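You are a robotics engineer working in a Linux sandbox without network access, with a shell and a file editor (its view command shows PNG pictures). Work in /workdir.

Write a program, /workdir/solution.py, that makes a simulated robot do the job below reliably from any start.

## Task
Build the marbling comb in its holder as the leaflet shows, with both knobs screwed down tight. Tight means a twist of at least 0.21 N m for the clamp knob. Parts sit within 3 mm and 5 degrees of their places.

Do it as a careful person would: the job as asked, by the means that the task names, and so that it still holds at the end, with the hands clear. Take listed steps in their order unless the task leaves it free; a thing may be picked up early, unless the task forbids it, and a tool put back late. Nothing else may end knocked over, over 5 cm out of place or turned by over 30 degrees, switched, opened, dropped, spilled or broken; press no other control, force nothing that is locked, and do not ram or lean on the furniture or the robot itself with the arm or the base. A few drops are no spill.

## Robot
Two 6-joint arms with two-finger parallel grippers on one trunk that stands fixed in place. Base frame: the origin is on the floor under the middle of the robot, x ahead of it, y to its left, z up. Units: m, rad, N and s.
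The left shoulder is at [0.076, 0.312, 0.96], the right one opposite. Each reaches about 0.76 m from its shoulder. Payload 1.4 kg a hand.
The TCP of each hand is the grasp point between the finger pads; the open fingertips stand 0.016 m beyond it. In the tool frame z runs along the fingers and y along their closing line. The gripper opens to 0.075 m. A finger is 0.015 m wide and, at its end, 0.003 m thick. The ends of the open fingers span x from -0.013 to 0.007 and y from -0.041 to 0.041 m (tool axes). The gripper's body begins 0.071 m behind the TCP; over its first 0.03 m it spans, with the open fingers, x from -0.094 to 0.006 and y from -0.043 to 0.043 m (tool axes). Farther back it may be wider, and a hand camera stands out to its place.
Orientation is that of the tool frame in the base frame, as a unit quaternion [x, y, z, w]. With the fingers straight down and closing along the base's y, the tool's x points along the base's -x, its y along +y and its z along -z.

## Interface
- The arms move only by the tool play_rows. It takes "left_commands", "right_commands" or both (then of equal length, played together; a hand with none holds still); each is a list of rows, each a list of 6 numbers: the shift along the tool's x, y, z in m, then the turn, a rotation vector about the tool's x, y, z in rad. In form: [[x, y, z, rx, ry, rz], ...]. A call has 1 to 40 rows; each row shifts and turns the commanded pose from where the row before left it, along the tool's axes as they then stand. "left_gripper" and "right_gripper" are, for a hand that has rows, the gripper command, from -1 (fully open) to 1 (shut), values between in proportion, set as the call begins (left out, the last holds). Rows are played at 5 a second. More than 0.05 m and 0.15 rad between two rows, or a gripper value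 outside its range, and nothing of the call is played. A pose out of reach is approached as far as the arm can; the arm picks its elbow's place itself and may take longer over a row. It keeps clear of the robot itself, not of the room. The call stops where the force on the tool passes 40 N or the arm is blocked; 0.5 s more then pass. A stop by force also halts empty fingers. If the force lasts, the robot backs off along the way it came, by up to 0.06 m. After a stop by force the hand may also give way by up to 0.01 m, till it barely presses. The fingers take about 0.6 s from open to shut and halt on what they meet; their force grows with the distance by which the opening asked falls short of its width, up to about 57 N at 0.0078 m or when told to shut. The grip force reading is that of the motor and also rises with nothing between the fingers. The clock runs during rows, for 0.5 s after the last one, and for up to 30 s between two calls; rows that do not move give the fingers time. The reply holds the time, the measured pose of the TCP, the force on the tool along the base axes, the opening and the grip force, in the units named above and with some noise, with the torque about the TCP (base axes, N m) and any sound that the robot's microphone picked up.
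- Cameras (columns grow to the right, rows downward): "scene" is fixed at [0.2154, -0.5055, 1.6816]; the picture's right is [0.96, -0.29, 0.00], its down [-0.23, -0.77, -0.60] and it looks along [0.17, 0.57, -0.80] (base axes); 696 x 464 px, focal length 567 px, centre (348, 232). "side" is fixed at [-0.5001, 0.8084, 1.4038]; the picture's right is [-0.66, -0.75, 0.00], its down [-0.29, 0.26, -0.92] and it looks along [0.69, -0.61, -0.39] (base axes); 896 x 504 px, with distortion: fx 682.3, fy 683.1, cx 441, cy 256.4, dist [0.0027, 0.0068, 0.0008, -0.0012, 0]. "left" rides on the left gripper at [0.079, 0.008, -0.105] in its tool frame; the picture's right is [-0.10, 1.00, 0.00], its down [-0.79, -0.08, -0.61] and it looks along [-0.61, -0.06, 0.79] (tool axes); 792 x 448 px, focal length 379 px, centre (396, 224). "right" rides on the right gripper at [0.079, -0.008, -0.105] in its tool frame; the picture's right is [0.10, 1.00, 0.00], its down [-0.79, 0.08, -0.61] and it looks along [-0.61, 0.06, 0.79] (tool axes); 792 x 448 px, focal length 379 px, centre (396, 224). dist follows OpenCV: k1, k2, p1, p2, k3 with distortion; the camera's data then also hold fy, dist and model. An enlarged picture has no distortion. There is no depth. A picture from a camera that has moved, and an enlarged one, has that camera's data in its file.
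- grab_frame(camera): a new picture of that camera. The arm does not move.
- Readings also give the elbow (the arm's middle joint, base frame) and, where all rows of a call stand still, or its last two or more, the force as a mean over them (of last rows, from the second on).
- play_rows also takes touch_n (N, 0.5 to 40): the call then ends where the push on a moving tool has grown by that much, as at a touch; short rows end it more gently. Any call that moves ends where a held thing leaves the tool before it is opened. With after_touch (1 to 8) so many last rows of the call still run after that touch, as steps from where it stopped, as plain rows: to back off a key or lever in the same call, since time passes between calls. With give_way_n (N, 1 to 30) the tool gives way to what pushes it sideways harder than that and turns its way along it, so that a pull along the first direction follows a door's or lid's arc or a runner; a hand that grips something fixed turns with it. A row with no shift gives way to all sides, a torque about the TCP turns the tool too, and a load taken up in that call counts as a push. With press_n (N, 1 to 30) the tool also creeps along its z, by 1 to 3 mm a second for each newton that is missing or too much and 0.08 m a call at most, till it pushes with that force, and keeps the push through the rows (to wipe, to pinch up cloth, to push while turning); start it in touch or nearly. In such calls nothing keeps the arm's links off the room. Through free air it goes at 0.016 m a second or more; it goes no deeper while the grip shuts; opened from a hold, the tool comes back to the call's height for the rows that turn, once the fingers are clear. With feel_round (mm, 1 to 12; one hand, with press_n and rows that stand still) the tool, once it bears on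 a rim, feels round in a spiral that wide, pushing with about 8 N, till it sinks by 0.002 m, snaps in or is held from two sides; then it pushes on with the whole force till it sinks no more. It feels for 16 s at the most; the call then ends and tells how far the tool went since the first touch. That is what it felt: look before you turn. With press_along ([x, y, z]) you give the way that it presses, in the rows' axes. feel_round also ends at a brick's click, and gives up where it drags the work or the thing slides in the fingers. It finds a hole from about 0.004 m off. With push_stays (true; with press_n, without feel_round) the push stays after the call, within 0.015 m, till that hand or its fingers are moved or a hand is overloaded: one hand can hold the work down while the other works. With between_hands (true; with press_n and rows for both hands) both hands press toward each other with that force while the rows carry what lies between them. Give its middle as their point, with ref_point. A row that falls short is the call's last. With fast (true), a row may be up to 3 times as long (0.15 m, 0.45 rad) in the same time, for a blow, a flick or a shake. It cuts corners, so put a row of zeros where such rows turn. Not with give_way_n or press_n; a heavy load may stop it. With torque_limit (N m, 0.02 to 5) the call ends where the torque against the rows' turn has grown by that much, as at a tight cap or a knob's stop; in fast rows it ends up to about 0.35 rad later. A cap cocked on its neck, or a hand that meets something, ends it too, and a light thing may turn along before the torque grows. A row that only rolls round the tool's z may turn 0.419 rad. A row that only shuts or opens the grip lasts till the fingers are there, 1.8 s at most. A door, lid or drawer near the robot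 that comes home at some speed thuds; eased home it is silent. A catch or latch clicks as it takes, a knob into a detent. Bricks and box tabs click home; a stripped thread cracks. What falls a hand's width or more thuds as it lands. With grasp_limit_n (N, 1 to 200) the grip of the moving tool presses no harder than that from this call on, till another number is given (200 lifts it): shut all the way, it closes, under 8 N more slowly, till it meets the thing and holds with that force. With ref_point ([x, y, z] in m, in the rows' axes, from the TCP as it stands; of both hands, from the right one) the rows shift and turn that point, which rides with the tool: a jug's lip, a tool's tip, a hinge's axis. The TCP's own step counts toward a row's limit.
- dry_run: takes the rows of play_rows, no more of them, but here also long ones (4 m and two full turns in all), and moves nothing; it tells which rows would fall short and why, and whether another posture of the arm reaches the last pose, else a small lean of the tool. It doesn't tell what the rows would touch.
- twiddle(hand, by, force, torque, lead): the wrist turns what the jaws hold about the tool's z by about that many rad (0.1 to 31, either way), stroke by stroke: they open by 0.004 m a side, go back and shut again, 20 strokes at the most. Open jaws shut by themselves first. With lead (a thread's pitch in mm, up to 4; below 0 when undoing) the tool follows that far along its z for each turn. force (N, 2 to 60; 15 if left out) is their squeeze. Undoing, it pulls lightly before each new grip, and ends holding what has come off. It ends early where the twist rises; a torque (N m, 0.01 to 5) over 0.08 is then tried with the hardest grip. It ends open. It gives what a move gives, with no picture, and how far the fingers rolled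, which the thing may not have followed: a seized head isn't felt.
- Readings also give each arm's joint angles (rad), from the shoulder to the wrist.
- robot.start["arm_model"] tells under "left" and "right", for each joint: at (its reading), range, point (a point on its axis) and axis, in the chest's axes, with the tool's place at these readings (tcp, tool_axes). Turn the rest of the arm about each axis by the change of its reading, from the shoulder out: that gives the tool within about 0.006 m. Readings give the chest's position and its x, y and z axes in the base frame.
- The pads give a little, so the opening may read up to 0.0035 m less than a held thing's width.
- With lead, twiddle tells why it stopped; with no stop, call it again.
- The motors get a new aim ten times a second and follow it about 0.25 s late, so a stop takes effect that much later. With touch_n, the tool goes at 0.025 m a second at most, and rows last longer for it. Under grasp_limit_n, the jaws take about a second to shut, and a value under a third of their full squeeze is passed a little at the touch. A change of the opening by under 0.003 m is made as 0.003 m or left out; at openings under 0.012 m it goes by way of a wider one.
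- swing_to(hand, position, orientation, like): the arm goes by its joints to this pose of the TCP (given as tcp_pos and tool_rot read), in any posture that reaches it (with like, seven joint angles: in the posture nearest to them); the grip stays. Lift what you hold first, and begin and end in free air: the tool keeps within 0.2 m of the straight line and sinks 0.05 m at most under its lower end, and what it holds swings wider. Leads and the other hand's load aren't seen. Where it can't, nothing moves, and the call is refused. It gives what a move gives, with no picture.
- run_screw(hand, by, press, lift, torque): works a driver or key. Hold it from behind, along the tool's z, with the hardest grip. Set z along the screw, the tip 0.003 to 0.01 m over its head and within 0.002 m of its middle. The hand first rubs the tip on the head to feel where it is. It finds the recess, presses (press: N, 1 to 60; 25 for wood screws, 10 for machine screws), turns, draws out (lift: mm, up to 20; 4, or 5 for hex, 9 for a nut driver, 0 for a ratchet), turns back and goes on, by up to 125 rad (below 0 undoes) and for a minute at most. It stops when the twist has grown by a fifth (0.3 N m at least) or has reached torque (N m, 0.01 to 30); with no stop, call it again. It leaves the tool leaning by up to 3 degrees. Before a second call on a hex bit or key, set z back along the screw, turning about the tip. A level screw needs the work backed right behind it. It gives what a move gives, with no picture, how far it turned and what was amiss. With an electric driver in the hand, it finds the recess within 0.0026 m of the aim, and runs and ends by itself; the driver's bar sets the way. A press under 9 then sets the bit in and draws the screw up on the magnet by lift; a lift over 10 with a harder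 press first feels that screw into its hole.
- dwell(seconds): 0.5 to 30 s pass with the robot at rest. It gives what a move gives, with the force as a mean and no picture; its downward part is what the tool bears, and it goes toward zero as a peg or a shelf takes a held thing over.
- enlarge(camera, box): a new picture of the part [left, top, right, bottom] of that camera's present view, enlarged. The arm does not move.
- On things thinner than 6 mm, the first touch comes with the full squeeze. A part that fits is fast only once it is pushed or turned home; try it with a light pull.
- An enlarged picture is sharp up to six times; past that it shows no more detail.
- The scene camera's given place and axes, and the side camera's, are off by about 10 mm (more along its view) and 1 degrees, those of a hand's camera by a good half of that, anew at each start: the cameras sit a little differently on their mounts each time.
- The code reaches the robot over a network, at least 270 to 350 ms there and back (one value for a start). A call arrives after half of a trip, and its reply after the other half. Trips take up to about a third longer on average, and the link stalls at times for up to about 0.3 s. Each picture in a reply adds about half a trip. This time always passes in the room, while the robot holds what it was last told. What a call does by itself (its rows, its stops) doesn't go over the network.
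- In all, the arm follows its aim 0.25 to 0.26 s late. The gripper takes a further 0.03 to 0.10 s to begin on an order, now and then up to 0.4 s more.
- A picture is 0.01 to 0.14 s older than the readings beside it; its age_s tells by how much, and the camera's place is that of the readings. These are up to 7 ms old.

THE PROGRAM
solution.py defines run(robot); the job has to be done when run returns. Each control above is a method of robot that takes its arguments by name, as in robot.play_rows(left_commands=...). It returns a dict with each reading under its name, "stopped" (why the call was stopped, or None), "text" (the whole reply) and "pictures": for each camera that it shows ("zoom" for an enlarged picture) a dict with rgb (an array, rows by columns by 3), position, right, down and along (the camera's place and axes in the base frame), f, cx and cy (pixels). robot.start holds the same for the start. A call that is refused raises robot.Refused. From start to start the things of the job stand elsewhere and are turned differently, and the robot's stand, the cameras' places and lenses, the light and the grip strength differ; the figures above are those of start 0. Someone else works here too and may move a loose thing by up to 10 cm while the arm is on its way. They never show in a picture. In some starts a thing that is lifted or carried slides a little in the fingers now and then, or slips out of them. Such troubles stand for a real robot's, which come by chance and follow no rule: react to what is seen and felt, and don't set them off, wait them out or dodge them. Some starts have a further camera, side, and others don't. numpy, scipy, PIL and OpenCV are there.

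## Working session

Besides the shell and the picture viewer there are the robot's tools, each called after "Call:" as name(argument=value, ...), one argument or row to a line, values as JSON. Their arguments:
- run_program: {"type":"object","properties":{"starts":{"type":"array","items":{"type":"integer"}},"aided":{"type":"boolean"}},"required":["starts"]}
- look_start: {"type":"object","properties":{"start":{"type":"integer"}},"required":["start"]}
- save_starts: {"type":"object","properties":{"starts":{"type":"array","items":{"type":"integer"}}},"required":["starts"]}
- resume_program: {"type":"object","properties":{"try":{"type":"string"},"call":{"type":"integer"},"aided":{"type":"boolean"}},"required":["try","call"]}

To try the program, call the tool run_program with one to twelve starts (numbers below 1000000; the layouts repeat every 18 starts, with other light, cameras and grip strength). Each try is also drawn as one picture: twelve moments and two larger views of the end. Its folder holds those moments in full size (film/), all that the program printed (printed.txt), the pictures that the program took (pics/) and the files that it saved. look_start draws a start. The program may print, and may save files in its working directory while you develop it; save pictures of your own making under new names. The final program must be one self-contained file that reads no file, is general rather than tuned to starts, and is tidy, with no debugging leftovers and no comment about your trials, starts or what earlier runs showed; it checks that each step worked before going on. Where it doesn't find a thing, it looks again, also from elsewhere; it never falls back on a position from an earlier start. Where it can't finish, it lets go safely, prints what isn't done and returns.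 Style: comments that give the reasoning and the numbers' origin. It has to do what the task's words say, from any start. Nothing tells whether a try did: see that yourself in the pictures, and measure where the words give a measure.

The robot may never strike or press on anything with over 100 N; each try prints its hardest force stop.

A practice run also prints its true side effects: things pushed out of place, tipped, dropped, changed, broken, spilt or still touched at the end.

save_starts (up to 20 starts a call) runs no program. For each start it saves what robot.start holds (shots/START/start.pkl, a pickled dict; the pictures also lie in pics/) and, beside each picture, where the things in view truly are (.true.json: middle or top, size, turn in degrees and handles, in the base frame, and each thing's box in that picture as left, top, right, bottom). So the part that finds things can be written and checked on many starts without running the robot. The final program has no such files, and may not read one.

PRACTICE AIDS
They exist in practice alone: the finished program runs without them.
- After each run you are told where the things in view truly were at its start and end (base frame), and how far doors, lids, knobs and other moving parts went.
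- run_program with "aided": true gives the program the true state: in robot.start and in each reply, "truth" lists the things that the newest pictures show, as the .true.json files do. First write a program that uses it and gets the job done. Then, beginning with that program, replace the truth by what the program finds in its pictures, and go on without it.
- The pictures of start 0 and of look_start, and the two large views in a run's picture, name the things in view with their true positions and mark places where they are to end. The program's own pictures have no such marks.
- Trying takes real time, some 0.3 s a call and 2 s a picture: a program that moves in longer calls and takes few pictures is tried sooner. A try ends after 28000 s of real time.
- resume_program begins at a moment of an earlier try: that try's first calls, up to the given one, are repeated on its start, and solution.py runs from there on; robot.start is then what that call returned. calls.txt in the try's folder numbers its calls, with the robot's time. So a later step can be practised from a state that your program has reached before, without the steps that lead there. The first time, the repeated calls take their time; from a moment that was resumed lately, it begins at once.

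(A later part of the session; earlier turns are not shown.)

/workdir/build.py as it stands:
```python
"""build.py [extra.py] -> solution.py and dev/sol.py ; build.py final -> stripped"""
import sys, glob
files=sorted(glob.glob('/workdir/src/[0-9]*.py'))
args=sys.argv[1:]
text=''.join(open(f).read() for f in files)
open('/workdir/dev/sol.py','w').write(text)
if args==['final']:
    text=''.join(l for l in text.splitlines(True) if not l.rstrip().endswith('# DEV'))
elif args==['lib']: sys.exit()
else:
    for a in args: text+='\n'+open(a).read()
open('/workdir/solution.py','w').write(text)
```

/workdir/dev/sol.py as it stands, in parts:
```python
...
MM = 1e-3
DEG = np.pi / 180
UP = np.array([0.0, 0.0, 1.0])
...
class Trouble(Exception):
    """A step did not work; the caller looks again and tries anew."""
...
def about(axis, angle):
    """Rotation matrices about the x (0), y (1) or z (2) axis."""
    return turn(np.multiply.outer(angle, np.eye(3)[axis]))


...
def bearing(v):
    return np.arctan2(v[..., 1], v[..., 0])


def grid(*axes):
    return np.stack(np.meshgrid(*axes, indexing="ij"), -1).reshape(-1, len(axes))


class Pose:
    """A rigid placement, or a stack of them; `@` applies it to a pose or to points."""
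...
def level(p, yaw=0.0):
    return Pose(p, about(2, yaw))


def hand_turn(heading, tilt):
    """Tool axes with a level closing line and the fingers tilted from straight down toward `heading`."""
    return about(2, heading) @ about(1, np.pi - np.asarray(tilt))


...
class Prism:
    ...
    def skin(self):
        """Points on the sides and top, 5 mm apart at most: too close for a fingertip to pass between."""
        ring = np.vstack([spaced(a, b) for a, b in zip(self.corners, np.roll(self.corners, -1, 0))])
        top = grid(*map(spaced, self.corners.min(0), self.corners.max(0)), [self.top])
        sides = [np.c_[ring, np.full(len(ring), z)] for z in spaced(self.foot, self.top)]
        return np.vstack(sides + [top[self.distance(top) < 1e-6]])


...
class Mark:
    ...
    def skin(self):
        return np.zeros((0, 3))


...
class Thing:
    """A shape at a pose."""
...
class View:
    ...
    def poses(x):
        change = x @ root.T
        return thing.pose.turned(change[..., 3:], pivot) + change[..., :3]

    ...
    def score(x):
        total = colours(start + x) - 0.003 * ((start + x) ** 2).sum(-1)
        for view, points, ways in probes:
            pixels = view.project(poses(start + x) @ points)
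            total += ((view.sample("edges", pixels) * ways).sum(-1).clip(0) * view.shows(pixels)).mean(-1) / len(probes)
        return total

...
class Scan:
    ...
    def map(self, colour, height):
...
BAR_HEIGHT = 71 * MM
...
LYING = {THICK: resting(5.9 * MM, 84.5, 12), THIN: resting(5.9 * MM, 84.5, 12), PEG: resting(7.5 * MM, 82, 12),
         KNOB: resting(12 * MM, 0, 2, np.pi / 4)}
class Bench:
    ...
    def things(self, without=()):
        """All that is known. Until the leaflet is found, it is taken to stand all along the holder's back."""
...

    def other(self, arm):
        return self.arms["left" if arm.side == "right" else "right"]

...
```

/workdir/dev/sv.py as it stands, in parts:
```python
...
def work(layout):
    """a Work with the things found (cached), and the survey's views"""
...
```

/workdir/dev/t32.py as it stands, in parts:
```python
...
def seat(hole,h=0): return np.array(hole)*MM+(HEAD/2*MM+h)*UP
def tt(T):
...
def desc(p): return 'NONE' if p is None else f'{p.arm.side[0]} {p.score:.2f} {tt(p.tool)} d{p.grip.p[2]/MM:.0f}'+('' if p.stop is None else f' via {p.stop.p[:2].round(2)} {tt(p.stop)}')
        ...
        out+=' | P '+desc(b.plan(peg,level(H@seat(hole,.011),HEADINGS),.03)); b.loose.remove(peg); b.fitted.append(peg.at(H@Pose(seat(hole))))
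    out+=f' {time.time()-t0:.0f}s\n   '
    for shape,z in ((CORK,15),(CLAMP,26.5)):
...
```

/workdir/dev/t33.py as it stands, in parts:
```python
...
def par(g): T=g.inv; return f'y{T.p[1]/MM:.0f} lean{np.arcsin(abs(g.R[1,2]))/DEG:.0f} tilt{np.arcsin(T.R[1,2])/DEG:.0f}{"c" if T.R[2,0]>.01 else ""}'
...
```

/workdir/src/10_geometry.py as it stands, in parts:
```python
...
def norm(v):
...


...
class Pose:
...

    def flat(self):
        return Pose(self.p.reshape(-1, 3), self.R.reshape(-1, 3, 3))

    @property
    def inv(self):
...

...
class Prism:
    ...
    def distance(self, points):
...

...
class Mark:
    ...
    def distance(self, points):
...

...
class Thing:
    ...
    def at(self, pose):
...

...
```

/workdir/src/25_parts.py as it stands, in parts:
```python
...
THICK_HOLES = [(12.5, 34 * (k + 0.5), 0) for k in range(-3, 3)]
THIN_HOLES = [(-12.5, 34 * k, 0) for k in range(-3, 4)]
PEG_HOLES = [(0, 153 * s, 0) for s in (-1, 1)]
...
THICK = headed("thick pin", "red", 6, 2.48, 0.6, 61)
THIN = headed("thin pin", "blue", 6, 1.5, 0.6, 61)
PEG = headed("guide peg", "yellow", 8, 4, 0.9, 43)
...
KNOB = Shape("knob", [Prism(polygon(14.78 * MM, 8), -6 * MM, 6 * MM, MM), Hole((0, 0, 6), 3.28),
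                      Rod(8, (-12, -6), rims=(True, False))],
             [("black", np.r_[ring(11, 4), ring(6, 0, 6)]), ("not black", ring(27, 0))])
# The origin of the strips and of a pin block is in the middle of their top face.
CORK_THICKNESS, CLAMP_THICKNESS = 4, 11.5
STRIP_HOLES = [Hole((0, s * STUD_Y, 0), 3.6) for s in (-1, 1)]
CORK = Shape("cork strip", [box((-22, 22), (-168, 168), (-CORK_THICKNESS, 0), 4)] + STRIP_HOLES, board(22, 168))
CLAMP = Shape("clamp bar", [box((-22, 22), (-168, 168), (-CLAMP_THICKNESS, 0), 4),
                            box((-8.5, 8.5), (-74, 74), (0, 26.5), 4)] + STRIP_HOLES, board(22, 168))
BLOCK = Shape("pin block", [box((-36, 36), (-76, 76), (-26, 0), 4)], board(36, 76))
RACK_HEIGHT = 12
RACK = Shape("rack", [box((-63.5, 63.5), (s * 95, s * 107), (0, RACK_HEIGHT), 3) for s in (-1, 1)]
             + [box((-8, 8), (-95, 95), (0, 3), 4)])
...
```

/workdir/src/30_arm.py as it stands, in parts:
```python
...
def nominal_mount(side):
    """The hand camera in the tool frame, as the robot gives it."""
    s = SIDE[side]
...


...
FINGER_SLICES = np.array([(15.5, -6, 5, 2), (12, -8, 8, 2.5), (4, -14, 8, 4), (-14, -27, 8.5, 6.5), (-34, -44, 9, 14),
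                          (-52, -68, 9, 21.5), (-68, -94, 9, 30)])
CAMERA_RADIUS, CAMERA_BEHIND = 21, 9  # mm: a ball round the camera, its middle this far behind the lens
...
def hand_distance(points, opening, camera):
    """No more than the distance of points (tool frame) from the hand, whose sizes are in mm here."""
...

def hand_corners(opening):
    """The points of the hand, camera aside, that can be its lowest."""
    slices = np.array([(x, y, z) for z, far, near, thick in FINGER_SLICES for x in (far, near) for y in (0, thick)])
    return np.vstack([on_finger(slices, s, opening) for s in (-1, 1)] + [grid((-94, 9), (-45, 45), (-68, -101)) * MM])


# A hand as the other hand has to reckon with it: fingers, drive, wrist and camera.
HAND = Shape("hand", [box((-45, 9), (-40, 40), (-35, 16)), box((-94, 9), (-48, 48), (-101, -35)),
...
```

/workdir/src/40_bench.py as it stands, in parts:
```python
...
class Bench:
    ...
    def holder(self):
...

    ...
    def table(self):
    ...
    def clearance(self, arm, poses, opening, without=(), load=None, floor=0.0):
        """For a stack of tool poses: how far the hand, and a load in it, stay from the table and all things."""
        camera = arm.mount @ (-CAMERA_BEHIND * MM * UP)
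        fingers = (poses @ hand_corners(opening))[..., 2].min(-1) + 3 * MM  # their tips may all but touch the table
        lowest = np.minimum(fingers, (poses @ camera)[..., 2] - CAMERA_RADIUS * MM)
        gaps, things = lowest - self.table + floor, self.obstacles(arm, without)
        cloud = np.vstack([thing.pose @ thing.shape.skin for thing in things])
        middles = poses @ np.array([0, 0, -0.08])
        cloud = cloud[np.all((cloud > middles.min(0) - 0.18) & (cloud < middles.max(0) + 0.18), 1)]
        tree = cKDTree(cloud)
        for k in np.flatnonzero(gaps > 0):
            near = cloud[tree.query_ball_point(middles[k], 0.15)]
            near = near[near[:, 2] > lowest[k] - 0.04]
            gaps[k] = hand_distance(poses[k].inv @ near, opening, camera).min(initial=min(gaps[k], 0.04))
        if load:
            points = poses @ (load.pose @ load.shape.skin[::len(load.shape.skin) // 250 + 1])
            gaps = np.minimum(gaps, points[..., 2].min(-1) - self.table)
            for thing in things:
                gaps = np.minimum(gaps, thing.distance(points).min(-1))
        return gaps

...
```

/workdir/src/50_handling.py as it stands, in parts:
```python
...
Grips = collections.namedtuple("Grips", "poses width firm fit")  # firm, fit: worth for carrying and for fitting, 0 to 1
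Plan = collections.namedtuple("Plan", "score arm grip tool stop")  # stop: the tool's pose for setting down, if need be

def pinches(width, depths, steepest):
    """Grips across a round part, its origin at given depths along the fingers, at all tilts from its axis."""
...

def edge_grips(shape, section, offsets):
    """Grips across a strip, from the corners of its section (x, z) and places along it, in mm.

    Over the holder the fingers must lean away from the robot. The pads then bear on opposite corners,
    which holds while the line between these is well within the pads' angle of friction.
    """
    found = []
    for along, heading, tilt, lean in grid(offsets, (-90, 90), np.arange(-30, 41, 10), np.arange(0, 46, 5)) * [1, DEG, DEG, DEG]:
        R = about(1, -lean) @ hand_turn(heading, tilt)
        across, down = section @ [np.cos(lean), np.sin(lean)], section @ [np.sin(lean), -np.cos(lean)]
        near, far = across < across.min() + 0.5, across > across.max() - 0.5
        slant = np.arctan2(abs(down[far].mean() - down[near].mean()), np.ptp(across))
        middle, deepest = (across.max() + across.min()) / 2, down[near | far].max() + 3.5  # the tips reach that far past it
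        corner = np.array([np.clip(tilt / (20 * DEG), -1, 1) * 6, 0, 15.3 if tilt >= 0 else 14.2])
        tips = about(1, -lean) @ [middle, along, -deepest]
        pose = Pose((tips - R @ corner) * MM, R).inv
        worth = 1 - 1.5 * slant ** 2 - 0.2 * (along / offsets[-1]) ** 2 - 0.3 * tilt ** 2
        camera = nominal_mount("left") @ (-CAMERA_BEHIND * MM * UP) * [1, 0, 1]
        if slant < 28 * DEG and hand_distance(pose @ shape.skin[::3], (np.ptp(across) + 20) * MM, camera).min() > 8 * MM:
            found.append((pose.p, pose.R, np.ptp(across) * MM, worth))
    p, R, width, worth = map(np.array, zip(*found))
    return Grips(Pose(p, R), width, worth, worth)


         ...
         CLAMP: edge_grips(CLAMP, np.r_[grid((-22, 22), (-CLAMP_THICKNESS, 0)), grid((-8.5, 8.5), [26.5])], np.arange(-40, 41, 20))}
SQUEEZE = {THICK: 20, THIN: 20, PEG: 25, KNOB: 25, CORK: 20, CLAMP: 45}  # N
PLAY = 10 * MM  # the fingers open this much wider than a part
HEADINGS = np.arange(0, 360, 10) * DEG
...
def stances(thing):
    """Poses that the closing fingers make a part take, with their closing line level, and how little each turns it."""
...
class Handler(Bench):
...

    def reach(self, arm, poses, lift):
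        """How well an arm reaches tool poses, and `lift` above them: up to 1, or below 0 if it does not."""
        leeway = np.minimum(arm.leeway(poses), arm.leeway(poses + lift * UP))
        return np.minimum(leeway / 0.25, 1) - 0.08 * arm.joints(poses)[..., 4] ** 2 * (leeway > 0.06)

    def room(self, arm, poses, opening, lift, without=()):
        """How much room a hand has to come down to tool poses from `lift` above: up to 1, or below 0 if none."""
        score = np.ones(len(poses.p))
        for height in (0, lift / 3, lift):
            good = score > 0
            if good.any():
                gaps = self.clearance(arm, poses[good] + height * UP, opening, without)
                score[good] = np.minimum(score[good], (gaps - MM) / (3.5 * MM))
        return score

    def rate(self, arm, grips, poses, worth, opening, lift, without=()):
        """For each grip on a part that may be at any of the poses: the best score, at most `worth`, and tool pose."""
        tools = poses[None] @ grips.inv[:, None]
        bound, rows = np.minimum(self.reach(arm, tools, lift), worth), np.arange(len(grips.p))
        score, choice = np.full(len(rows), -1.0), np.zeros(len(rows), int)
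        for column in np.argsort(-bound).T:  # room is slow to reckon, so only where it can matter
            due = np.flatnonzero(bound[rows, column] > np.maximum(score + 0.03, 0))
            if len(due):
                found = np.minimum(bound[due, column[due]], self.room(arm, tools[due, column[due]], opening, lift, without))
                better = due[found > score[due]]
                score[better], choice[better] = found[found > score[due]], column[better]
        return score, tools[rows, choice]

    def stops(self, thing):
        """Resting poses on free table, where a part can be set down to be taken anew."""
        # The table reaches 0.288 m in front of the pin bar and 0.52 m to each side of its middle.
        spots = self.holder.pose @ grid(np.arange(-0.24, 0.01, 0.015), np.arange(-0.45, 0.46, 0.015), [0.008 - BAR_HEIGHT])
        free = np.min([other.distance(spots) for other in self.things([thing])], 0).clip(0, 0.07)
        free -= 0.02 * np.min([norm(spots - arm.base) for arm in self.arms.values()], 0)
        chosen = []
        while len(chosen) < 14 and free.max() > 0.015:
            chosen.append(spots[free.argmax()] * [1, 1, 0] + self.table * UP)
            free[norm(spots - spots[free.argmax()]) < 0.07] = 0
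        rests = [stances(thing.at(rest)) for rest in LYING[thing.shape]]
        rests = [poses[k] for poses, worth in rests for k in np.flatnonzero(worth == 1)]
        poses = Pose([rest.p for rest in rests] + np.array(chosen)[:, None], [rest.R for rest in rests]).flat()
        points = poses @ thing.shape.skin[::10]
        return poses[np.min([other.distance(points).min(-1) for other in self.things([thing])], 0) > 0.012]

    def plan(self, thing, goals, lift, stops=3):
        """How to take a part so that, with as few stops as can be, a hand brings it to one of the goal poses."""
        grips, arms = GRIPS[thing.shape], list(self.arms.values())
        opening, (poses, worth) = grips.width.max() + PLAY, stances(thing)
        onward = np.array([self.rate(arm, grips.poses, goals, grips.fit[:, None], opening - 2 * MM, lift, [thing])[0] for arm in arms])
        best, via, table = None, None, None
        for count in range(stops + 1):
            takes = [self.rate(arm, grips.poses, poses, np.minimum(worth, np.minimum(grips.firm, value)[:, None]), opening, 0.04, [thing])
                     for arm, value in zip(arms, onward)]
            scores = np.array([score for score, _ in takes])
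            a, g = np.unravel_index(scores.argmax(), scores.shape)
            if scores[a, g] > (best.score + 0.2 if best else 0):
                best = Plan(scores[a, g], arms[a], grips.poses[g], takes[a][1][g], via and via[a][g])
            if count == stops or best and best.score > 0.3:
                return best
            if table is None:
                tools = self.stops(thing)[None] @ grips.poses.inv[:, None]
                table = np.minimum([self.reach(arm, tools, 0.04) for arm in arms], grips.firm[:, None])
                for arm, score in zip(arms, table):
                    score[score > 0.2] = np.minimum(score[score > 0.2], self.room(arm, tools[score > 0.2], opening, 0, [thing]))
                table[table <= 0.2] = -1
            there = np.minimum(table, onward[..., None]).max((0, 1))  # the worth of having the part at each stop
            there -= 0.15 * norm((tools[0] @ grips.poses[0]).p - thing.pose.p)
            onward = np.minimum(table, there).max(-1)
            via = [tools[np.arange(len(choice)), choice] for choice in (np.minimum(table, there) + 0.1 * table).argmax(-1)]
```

```bash
cd /workdir && python - <<'EOF'
p='/workdir/src/50_handling.py'; s=open(p).read()
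old=s[s.index("def edge_grips"):s.index("SQUEEZE =")]
new='''def edge_grips(shape, offsets, *kinds):
    """Grips across a strip at places along it. A kind of grip has its section (x, z), leans and depth, in mm and degrees.

    Over the holder the fingers must lean away from the robot. The pads then bear on opposite corners,
    which holds while the line between these is well within the pads' angle of friction.
    """
    found, camera = [], nominal_mount("left") @ (-CAMERA_BEHIND * MM * UP) * [1, 0, 1]
    for section, leans, depth in kinds:
        for along, heading, tilt, lean in grid(offsets, (-90, 90), np.arange(-30, 41, 10), leans) * [1, DEG, DEG, DEG]:
            R = about(1, -lean) @ hand_turn(heading, tilt)
            across, down = section @ [np.cos(lean), np.sin(lean)], section @ [np.sin(lean), -np.cos(lean)]
            near, far = across < across.min() + 0.5, across > across.max() - 0.5
            slant = np.arctan2(abs(down[far].mean() - down[near].mean()), np.ptp(across))
            tips = about(1, -lean) @ [(across.max() + across.min()) / 2, along, -down[near | far].max() - depth]
            corner = [np.clip(tilt / (20 * DEG), -1, 1) * 6, 0, 15.3 if tilt >= 0 else 14.2]  # the one that leads
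            pose = Pose((tips - R @ corner) * MM, R).inv
            worth = 1 - 1.5 * slant ** 2 - 0.2 * (along / offsets[-1]) ** 2 - 0.3 * tilt ** 2 - 0.1 * (depth < 0)
            if slant < 28 * DEG and hand_distance(pose @ shape.skin[::3], (np.ptp(across) + 20) * MM, camera).min() > 6 * MM:
                found.append((pose.p, pose.R, np.ptp(across) * MM, worth))
    p, R, width, worth = map(np.array, zip(*found))
    return Grips(Pose(p, R), width, worth, worth)


CORK_SECTION, HANDLE_SECTION = grid((-22, 22), (-CORK_THICKNESS, 0)), grid((-8.5, 8.5), (9, HANDLE_HEIGHT))
CLAMP_SECTION = np.r_[grid((-22, 22), (-CLAMP_THICKNESS, 0)), HANDLE_SECTION]
GRIPS = {THICK: pinches(12, (7, 10.5, 14), 25), THIN: pinches(12, (7, 10.5, 14), 25), PEG: pinches(16, (7, 10, 12.5), 25),
         KNOB: pinches(29.6, (7, 11), 25),
         CORK: edge_grips(CORK, np.arange(-90, 91, 30), (CORK_SECTION, np.arange(0, 31, 5), 4), (CORK_SECTION, [0], -0.3)),
         CLAMP: edge_grips(CLAMP, np.arange(-40, 41, 20), (CLAMP_SECTION, (10, 15, 20, 40, 45), 4), (HANDLE_SECTION, [0], 0))}
'''
s=s.replace(old,new)
s=s.replace('''        """Resting poses on free table, where a part can be set down to be taken anew."""
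''','''        """Where a part can be set down to be taken anew. A strip needs room under its edges, the others free table."""
        if thing.shape is CORK:
            return self.find(CLAMP).pose @ Pose([(0, 0, (HANDLE_HEIGHT + CORK_THICKNESS) * MM)])
        if thing.shape is CLAMP:
            return self.find(RACK).pose @ Pose([(x * MM, 0, (RACK_HEIGHT + CLAMP_THICKNESS) * MM) for x in (-38, 0, 38)])
''')
s=s.replace('''    def reach(self, arm, poses, lift):''','''    def find(self, shape):
        for thing in self.loose:
            if thing.shape is shape:
                return thing
        raise Trouble(f"no {shape.name} is in sight")

    def reach(self, arm, poses, lift):''')
# openings per grip
s=s.replace("score[good] = np.minimum(score[good], (gaps - MM) / (3.5 * MM))","score[good] = np.minimum(score[good], (gaps - MM) / (3.5 * MM))")
s=s.replace("gaps = self.clearance(arm, poses[good] + height * UP, opening, without)","gaps = self.clearance(arm, poses[good] + height * UP, opening[good], without)")
s=s.replace("self.room(arm, tools[due, column[due]], opening, lift, without)","self.room(arm, tools[due, column[due]], opening[due], lift, without)")
s=s.replace("grips.width.max() + PLAY, stances(thing)","grips.width + PLAY, stances(thing)")
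s=s.replace('''                    score[score > 0.2] = np.minimum(score[score > 0.2], self.room(arm, tools[score > 0.2], opening, 0, [thing]))''','''                    due = np.nonzero(score > 0.2)
                    score[due] = np.minimum(score[due], self.room(arm, tools[due], opening[due[0]], 0, [thing]))''')
s=s.replace("for height in (0, lift / 3, lift):","for height in {0, lift / 3, lift}:")
s=s.replace('Plan = collections.namedtuple("Plan", "score arm grip tool stop")','Plan = collections.namedtuple("Plan", "score arm grip width tool stop")')
s=s.replace("Plan(scores[a, g], arms[a], grips.poses[g], takes","Plan(scores[a, g], arms[a], grips.poses[g], grips.width[g], takes")
open(p,'w').write(s)
p='/workdir/src/25_parts.py'; s=open(p).read()
s=s.replace("CORK_THICKNESS, CLAMP_THICKNESS = 4, 11.5","CORK_THICKNESS, CLAMP_THICKNESS, HANDLE_HEIGHT = 4, 11.5, 26.5").replace("(-74, 74), (0, 26.5), 4)","(-74, 74), (0, HANDLE_HEIGHT), 4)")
open(p,'w').write(s)
p='/workdir/src/40_bench.py'; s=open(p).read()
s=s.replace('''        camera = arm.mount @ (-CAMERA_BEHIND * MM * UP)
        fingers = (poses @ hand_corners(opening))[..., 2].min(-1) + 3 * MM  # their tips may all but touch the table
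''','''        camera, opening = arm.mount @ (-CAMERA_BEHIND * MM * UP), np.broadcast_to(opening, len(poses.p))
        fingers = (poses @ hand_corners(opening))[..., 2].min(-1) + 3 * MM  # their tips may all but touch the table
''').replace("hand_distance(poses[k].inv @ near, opening, camera)","hand_distance(poses[k].inv @ near, opening[k], camera)")
open(p,'w').write(s)
p='/workdir/src/30_arm.py'; s=open(p).read()
old=s[s.index("def hand_corners"):s.index("# A hand as the other")]
s=s.replace(old,'''def hand_corners(openings):
    """For each opening, the points of the hand, camera aside, that can be its lowest."""
    slices = np.array([(x, s * y, z, s) for z, far, near, thick in FINGER_SLICES for x in (far, near) for y in (0, thick) for s in (-1, 1)])
    corners = np.vstack([slices, grid((-94, 9), (-45, 45), (-68, -101), [0])])
    return corners[:, :3] * MM + np.multiply.outer(openings / 2, np.outer(corners[:, 3], [0, 1, 0]))


''')
open(p,'w').write(s)
EOF
python build.py lib; cd dev; cat > t34.py <<'EOF'
from t32 import *
for L in map(int,sys.argv[1:]):
    b,V=work(L); H=b.holder.pose
    b.loose=[t for t in b.loose if t.shape not in (THICK,THIN)]
    for shape,holes in ((THICK,THICK_HOLES),(THIN,THIN_HOLES)): b.fitted+=[Thing(shape,H@Pose(seat(h))) for h in holes]
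    for peg,hole in zip(sorted([t for t in b.loose if t.shape is PEG],key=lambda t:t.pose.p[1]),PEG_HOLES):
        G=GRIPS[PEG]; P,w=stances(peg); out=f'{L} {peg.pose.p[:2].round(2)} dir{bearing(-peg.pose.R[:,2])/DEG:.0f}'
        for arm in b.arms.values():
            sc,T=b.rate(arm,G.poses,P,np.minimum(w,G.firm[:,None]),G.width+PLAY,.04,[peg]); out+=f' | {arm.side[0]} take {sc.max():.2f} {tt(T[sc.argmax()]) if sc.max()>0 else ""}'
            sc,T=b.rate(arm,G.poses,level(H@seat(hole,.011),HEADINGS),G.fit[:,None],G.width+.008,.03,[peg]); ok=sc>.3; a=np.arccos(-G.poses.R[:,2,2])/DEG
            out+=f' goal {sc.max():.2f}'+(f' a{a[ok].min():.0f}-{a[ok].max():.0f}' if ok.any() else '')
        print(out,'stops',len(b.stops(peg).p),'=>',desc(b.plan(peg,level(H@seat(hole,.011),HEADINGS),.03)),flush=True)
EOF
export OMP_NUM_THREADS=1; python t34.py 0 1 2 3 4 5 6 7 8 > o1.txt 2>&1 & python t34.py 9 10 11 12 13 14 15 16 17 > o2.txt 2>&1; wait; cat o1.txt o2.txt
```

```text
0 [ 0.34 -0.24] dir65 | l take -0.88  goal 0.94 a52-73 | r take 0.91 h65 t-6 goal 0.99 a25-73 stops 336 => r 0.83 h-115 t-36 d12
0 [0.61 0.22] dir-121 | l take -0.81  goal 0.99 a25-73 | r take -1.00  goal 0.76 a60-70 stops 336 => NONE
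1 [ 0.38 -0.  ] dir150 | l take 0.91 h-30 t1 goal 0.93 a55-73 | r take 0.91 h150 t1 goal 0.99 a35-73 stops 336 => r 0.71 h-46 t-9 d10
1 [0.5  0.39] dir163 | l take 0.91 h-17 t-2 goal 0.99 a27-73 | r take -1.00  goal -1.00 stops 336 => l 0.49 h-41 t-12 d12
2 [ 0.7  -0.31] dir-71 | l take -1.00  goal 0.16 | r take -1.00  goal 0.98 a25-73 stops 336 => NONE
2 [ 0.51 -0.08] dir-163 | l take 0.81 h1 t37 goal 0.99 a25-73 | r take 0.83 h9 t30 goal 0.97 a43-73 stops 336 => l 0.79 h1 t37 d12 via [0.33 0.13] h30 t38
3 [ 0.42 -0.29] dir-18 | l take -1.00  goal 0.89 a60-73 | r take 0.91 h-18 t-4 goal 0.98 a30-73 stops 336 => NONE
3 [0.53 0.07] dir-3 | l take 0.83 h-3 t17 goal 0.98 a27-73 | r take -0.36  goal 0.15 stops 336 => NONE
4 [ 0.36 -0.22] dir-163 | l take 0.27 h-7 t45 goal 0.05 | r take 0.91 h17 t-15 goal 0.98 a25-73 stops 336 => r 0.84 h17 t-20 d10
4 [0.33 0.04] dir122 | l take 0.85 h-58 t-0 goal 0.99 a25-73 | r take 0.85 h-50 t-0 goal 0.97 a43-70 stops 336 => l 0.78 h-74 t-20 d12
5 [ 0.58 -0.27] dir36 | l take -1.00  goal 0.86 a60-73 | r take 0.83 h36 t23 goal 0.98 a25-73 stops 336 => r 0.22 h-120 t-35 d12
5 [0.49 0.09] dir-19 | l take 0.83 h-11 t18 goal 0.99 a25-73 | r take 0.69 h-11 t40 goal 0.91 a50-73 stops 336 => r 0.18 h161 t-30 d12
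6 [ 0.69 -0.33] dir121 | l take -1.00  goal 0.49 a73-73 | r take 0.44 h-43 t46 goal 0.98 a30-73 stops 336 => r 0.44 h-43 t46 d12 via [ 0.43 -0.47] h60 t46
6 [ 0.57 -0.05] dir-152 | l take -0.35  goal 0.99 a30-73 | r take 0.72 h12 t28 goal 0.72 a65-73 stops 336 => r 0.69 h12 t28 d12 via [ 0.38 -0.19] h0 t31
7 [0.31 0.04] dir-134 | l take 0.83 h-134 t-26 goal 0.92 a52-73 | r take 0.83 h46 t-2 goal 0.99 a25-73 stops 336 => l 0.70 h62 t-12 d12
7 [0.55 0.33] dir-66 | l take 0.91 h-66 t9 goal 0.99 a25-73 | r take -1.00  goal 0.77 a63-73 stops 336 => l 0.83 h114 t-37 d12
8 [ 0.67 -0.06] dir-151 | l take -1.00  goal 0.97 a45-73 | r take -1.00  goal 0.99 a27-73 stops 335 => NONE
8 [0.4  0.31] dir44 | l take 0.31 h68 t46 goal 0.98 a25-73 | r take -1.00  goal -0.67 stops 335 => l 0.22 h-112 t-14 d12
9 [0.35 0.03] dir-15 | l take 0.91 h-15 t-6 goal 0.92 a55-73 | r take 0.91 h-15 t-6 goal 0.99 a38-73 stops 336 => r 0.85 h165 t-19 d10
9 [0.77 0.36] dir133 | l take -1.00  goal 0.99 a30-73 | r take -1.00  goal -1.00 stops 336 => NONE
10 [ 0.59 -0.29] dir179 | l take -1.00  goal -1.00 | r take 0.83 h-1 t17 goal 0.98 a38-73 stops 324 => r 0.80 h-17 t17 d12 via [ 0.43 -0.32] h90 t16
10 [0.54 0.31] dir-132 | l take 0.83 h48 t8 goal 0.99 a48-73 | r take -1.00  goal 0.74 a65-73 stops 334 => l 0.83 h48 t8 d12 via [0.52 0.3 ] h90 t8
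11 [ 0.63 -0.38] dir39 | l take -1.00  goal -0.03 | r take 0.83 h31 t31 goal 0.98 a25-73 stops 336 => r 0.61 h-125 t-41 d12
11 [0.31 0.13] dir139 | l take 0.91 h-41 t1 goal 0.99 a25-73 | r take 0.91 h-41 t1 goal 0.96 a48-73 stops 336 => l 0.82 h-41 t-26 d12
12 [ 0.42 -0.15] dir88 | l take 0.83 h-84 t31 goal -1.00 | r take 0.83 h88 t-21 goal 0.98 a35-73 stops 336 => r 0.81 h-92 t-24 d12
12 [0.57 0.27] dir137 | l take 0.91 h-35 t14 goal 0.98 a50-73 | r take -1.00  goal 0.82 a63-73 stops 336 => l 0.81 h-43 t14 d10 via [0.5  0.36] h90 t16
13 [ 0.38 -0.38] dir-78 | l take -1.00  goal -1.00 | r take 0.91 h-78 t-6 goal 0.98 a27-73 stops 336 => r 0.83 h102 t-36 d12
13 [0.69 0.23] dir-5 | l take 0.74 h-5 t40 goal 0.99 a38-73 | r take -1.00  goal 0.91 a55-70 stops 336 => NONE
14 [ 0.7  -0.12] dir60 | l take -1.00  goal -1.00 | r take -1.00  goal 0.98 a30-73 stops 336 => NONE
14 [0.6  0.19] dir164 | l take 0.83 h-16 t23 goal 0.98 a33-73 | r take -1.00  goal 0.91 a55-73 stops 336 => l 0.81 h-16 t23 d12 via [0.46 0.32] h90 t23
15 [ 0.38 -0.26] dir74 | l take 0.56 h-82 t45 goal 0.18 | r take 0.91 h74 t-5 goal 0.98 a27-73 stops 336 => r 0.83 h-106 t-32 d12
15 [0.37 0.09] dir-117 | l take 0.91 h-117 t-5 goal 0.98 a30-73 | r take 0.83 h63 t15 goal 0.84 a63-73 stops 333 => l 0.82 h71 t-28 d12
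16 [ 0.56 -0.12] dir-104 | l take -1.00  goal 0.74 a65-73 | r take 0.81 h60 t35 goal 0.99 a30-73 stops 336 => r 0.79 h60 t35 d12 via [ 0.37 -0.33] h60 t38
16 [0.37 0.25] dir-64 | l take 0.91 h-64 t-6 goal 0.99 a30-73 | r take 0.56 h92 t46 goal 0.15 stops 336 => l 0.84 h108 t-16 d10
17 [ 0.61 -0.25] dir-177 | l take -1.00  goal 0.64 a70-73 | r take 0.83 h3 t25 goal 0.98 a30-73 stops 336 => r 0.81 h3 t25 d12 via [ 0.54 -0.36] h90 t23
17 [0.38 0.23] dir59 | l take 0.89 h-121 t1 goal 0.98 a30-73 | r take 0.83 h59 t39 goal 0.72 a65-73 stops 336 => l 0.83 h-121 t-31 d12
```

```bash
cd /workdir && python - <<'EOF'
p='/workdir/src/50_handling.py'; s=open(p).read()
old=s[s.index("    def stops(self"):]
new='''    def stops(self, thing):
        """Where a part can be set down to be taken anew: for each place, the poses that are alike to the fingers."""
        if thing.shape is CORK:  # a strip needs room under its edges
            return self.find(CLAMP).pose @ Pose([[(0, 0, (HANDLE_HEIGHT + CORK_THICKNESS) * MM)]])
        if thing.shape is CLAMP:
            return self.find(RACK).pose @ Pose([[(x * MM, 0, (RACK_HEIGHT + CLAMP_THICKNESS) * MM)] for x in (-38, 0, 38)])
        # The table reaches 0.288 m in front of the pin bar and 0.52 m to each side of its middle.
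        spots = self.holder.pose @ grid(np.arange(-0.24, 0.01, 0.015), np.arange(-0.45, 0.46, 0.015), [0.008 - BAR_HEIGHT])
        others, chosen = self.things([thing]), []
        free = np.min([other.distance(spots) for other in others], 0).clip(0, 0.055)
        free -= 0.03 * np.min([norm(spots - arm.base) for arm in self.arms.values()], 0)
        while len(chosen) < 14 and free.max() > 0.008:
            chosen.append(spots[free.argmax()] * [1, 1, 0] + self.table * UP)
            free[norm(spots - spots[free.argmax()]) < 0.07] = 0
        rests = [poses[worth == 1] for poses, worth in (stances(thing.at(rest)) for rest in LYING[thing.shape])]
        poses = Pose([rest.p + at for at in chosen for rest in rests], [rest.R for _ in chosen for rest in rests])
        points = poses[:, 0] @ thing.shape.skin[::10]
        return poses[np.min([other.distance(points).min(-1) for other in others], 0) > 0.012]

    def plan(self, thing, goals, lift, stops=3):
        """How to take a part so that, with as few stops as can be, a hand brings it to one of the goal poses."""
        grips, arms = GRIPS[thing.shape], list(self.arms.values())
        opening, (poses, worth) = grips.width + PLAY, stances(thing)
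        onward = np.array([self.rate(arm, grips.poses, goals, grips.fit[:, None], opening - 2 * MM, lift, [thing])[0] for arm in arms])
        best, via, table = None, None, None
        for count in range(stops + 1):
            takes = [self.rate(arm, grips.poses, poses, np.minimum(worth, np.minimum(grips.firm, value)[:, None]), opening, 0.04, [thing])
                     for arm, value in zip(arms, onward)]
            scores = np.array([score for score, _ in takes])
            a, g = np.unravel_index(scores.argmax(), scores.shape)
            if scores[a, g] > (best.score + 0.2 if best else 0):
                best = Plan(scores[a, g], arms[a], grips.poses[g], grips.width[g], takes[a][1][g], via and via[a][g])
            if count == stops or best and best.score > 0.45:
                return best
            if table is None:  # how well each arm, with each grip, sets the part down at each stop or takes it there
                places = self.stops(thing)
                tools = places[None] @ grips.poses.inv[:, None, None]
                table = np.minimum([self.reach(arm, tools, 0.04) for arm in arms], grips.firm[:, None, None])
                for arm, score in zip(arms, table):
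                    due = np.nonzero(score > 0.2)
                    score[due] = np.minimum(score[due], self.room(arm, tools[due], opening[due[0]], 0, [thing]))
                table[table <= 0.2] = -1
            there = np.minimum(table, onward[..., None, None]).max((0, 1, 3)) - 0.15 * norm(places.p[:, 0] - thing.pose.p)
            both = np.minimum(table, there[:, None])
            onward = both.max((2, 3))
            choices = (both + 0.1 * table).reshape(onward.shape + (-1,)).argmax(-1)
            via = [tools[(np.arange(len(choice)),) + np.unravel_index(choice, table.shape[2:])] for choice in choices]
'''
s=s.replace(old,new)
open(p,'w').write(s)
p='/workdir/src/10_geometry.py'; s=open(p).read()
s=s.replace('''    def flat(self):
        return Pose(self.p.reshape(-1, 3), self.R.reshape(-1, 3, 3))

''','')
open(p,'w').write(s)
EOF
python build.py lib; cd dev; cat > t35.py <<'EOF'
from t33 import *
for L in map(int,sys.argv[1:]):
    b,V=work(L); t0=time.time(); H=b.holder.pose; out=f'{L}'
    b.loose=[t for t in b.loose if t.shape not in (THICK,THIN)]
    for shape,holes in ((THICK,THICK_HOLES),(THIN,THIN_HOLES)): b.fitted+=[Thing(shape,H@Pose(seat(h))) for h in holes]
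    def chain(t,goals,lift):
        o=''
        for _ in range(4):
            p=b.plan(t,goals,lift)
            if p is None: o+=' NONE'; break
            o+=f' {p.arm.side[0]}{p.score:.2f}'+(' '+par(p.grip) if t.shape in (CORK,CLAMP) else '')
            if p.stop is None: break
            t.pose=p.stop@p.grip; o+='>'
        b.loose.remove(t); return o
    for peg,hole in zip(sorted([t for t in b.loose if t.shape is PEG],key=lambda t:t.pose.p[1]),PEG_HOLES):
        out+=' |P'+chain(peg,level(H@seat(hole,.011),HEADINGS),.03); b.fitted.append(peg.at(H@Pose(seat(hole))))
    for shape,th in ((CORK,4),(CLAMP,11.5)):
        s=b.find(shape); s.pose=level(np.r_[s.pose.p[:2],b.table+(th+(0 if shape is CLAMP and L in (2,5,11) else 12))*MM],s.pose.yaw)
        out+=f' |{shape.name[:2]}'+chain(s,(H+(38.7-6+th)*MM*UP)[None],.012); b.fitted.append(s.at(H+(11+th+(4 if shape is CLAMP else 0))*MM*UP))
    for k,y in zip(sorted([t for t in b.loose if t.shape is KNOB],key=lambda t:t.pose.p[1]),(-128,128)):
        out+=' |K'+chain(k,level(H@(np.array([0,y,38.7+8])*MM),HEADINGS),.02)
    print(out,f'{time.time()-t0:.0f}s',flush=True)
EOF
export OMP_NUM_THREADS=1; python t35.py 0 1 2 3 4 5 6 7 8 > o1.txt 2>&1 & python t35.py 9 10 11 12 13 14 15 16 17 > o2.txt 2>&1; wait; cat o1.txt o2.txt
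```

```text
0 |P r0.83 |P NONE |co l0.84 y-28 lean0 tilt-30> l0.85 y32 lean15 tilt-30 |cl l0.97 y0 lean45 tilt-0 |K r0.88 |K l0.90 4s
1 |P r0.71 |P l0.49 |co l0.78 y-28 lean0 tilt-30> l0.80 y32 lean20 tilt-30c |cl l0.98 y0 lean45 tilt-0 |K r0.91 |K NONE 3s
2 |P NONE |P l0.79> l0.83 |co r0.47 y-32 lean0 tilt30c |cl l0.96 y-0 lean0 tilt-10> r0.97 y-0 lean45 tilt0 |K r0.87 |K r1.00 6s
3 |P r0.83> r0.83 |P l0.78> l0.83 |co l0.74 y-60 lean0 tilt-20> l0.75 y5 lean20 tilt-40 |cl l0.97 y-0 lean45 tilt-10 |K r0.92 |K NONE 6s
4 |P r0.84 |P l0.78 |co r0.53 y-90 lean0 tilt20> r0.92 y-30 lean15 tilt10 |cl l0.97 y-0 lean45 tilt-10 |K r0.91 |K l0.88 4s
5 |P r0.81> r0.83 |P l0.80> l0.83 |co r0.51 y-62 lean0 tilt30c |cl l0.97 y0 lean0 tilt-0> r0.97 y0 lean45 tilt10 |K r0.88 |K l0.88 7s
6 |P r0.44> r0.83 |P r0.69> r0.72 |co l0.72 y-55 lean0 tilt-40> r0.73 y-62 lean20 tilt30c |cl r0.97 y0 lean45 tilt10 |K NONE |K l1.00 6s
7 |P l0.70 |P l0.83 |co l0.86 y-60 lean0 tilt-20> l0.87 y2 lean15 tilt-30 |cl l0.97 y-0 lean45 tilt-10 |K r0.88 |K l0.99 3s
8 |P NONE |P l0.22 |co l0.91 y-30 lean0 tilt-20> l0.93 y29 lean10 tilt-20c |cl l0.98 y0 lean45 tilt-0 |K r1.00 |K l1.00 6s
9 |P r0.85 |P NONE |co l0.68 y-58 lean0 tilt-30> l0.70 y60 lean25 tilt-20 |cl l0.97 y0 lean45 tilt-0 |K NONE |K l0.99 3s
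10 |P r0.81> r0.83 |P l0.83> l0.83 |co r0.46 y-62 lean0 tilt30c> r0.48 y-90 lean30 tilt20 |cl r0.97 y0 lean45 tilt10 |K NONE |K l0.83 4s
11 |P r0.61 |P l0.82 |co l0.88 y2 lean0 tilt-30> r0.90 y-30 lean15 tilt20 |cl l0.97 y-0 lean0 tilt-10> l0.97 y-0 lean45 tilt-10 |K r0.35 |K NONE 5s
12 |P r0.81 |P l0.82> l0.82 |co r0.47 y-59 lean0 tilt20c> r0.48 y-90 lean30 tilt20 |cl r0.97 y0 lean45 tilt10 |K r0.99 |K NONE 3s
13 |P r0.83 |P l0.74> l0.83 |co r0.74 y-60 lean0 tilt0> r0.75 y-5 lean20 tilt40 |cl r0.97 y-0 lean45 tilt0 |K r1.00 |K NONE 5s
14 |P NONE |P l0.81> l0.83 |co l0.76 y5 lean0 tilt-40> r0.77 y-59 lean20 tilt20c |cl r0.98 y-0 lean45 tilt0 |K r0.98 |K NONE 6s
15 |P r0.83 |P l0.82 |co l0.72 y-55 lean0 tilt-40> r0.73 y-35 lean20 tilt40 |cl l0.97 y-0 lean45 tilt-10 |K r0.99 |K l0.92 2s
16 |P r0.80> r0.82 |P l0.84 |co l0.65 y-55 lean0 tilt-40> r0.66 y-65 lean20 tilt40 |cl l0.98 y0 lean45 tilt-0 |K NONE |K l0.87 4s
17 |P r0.81> r0.83 |P l0.83 |co l0.68 y-55 lean0 tilt-40> r0.70 y-60 lean25 tilt20 |cl l0.97 y-0 lean45 tilt-10 |K NONE |K l0.88 5s
```

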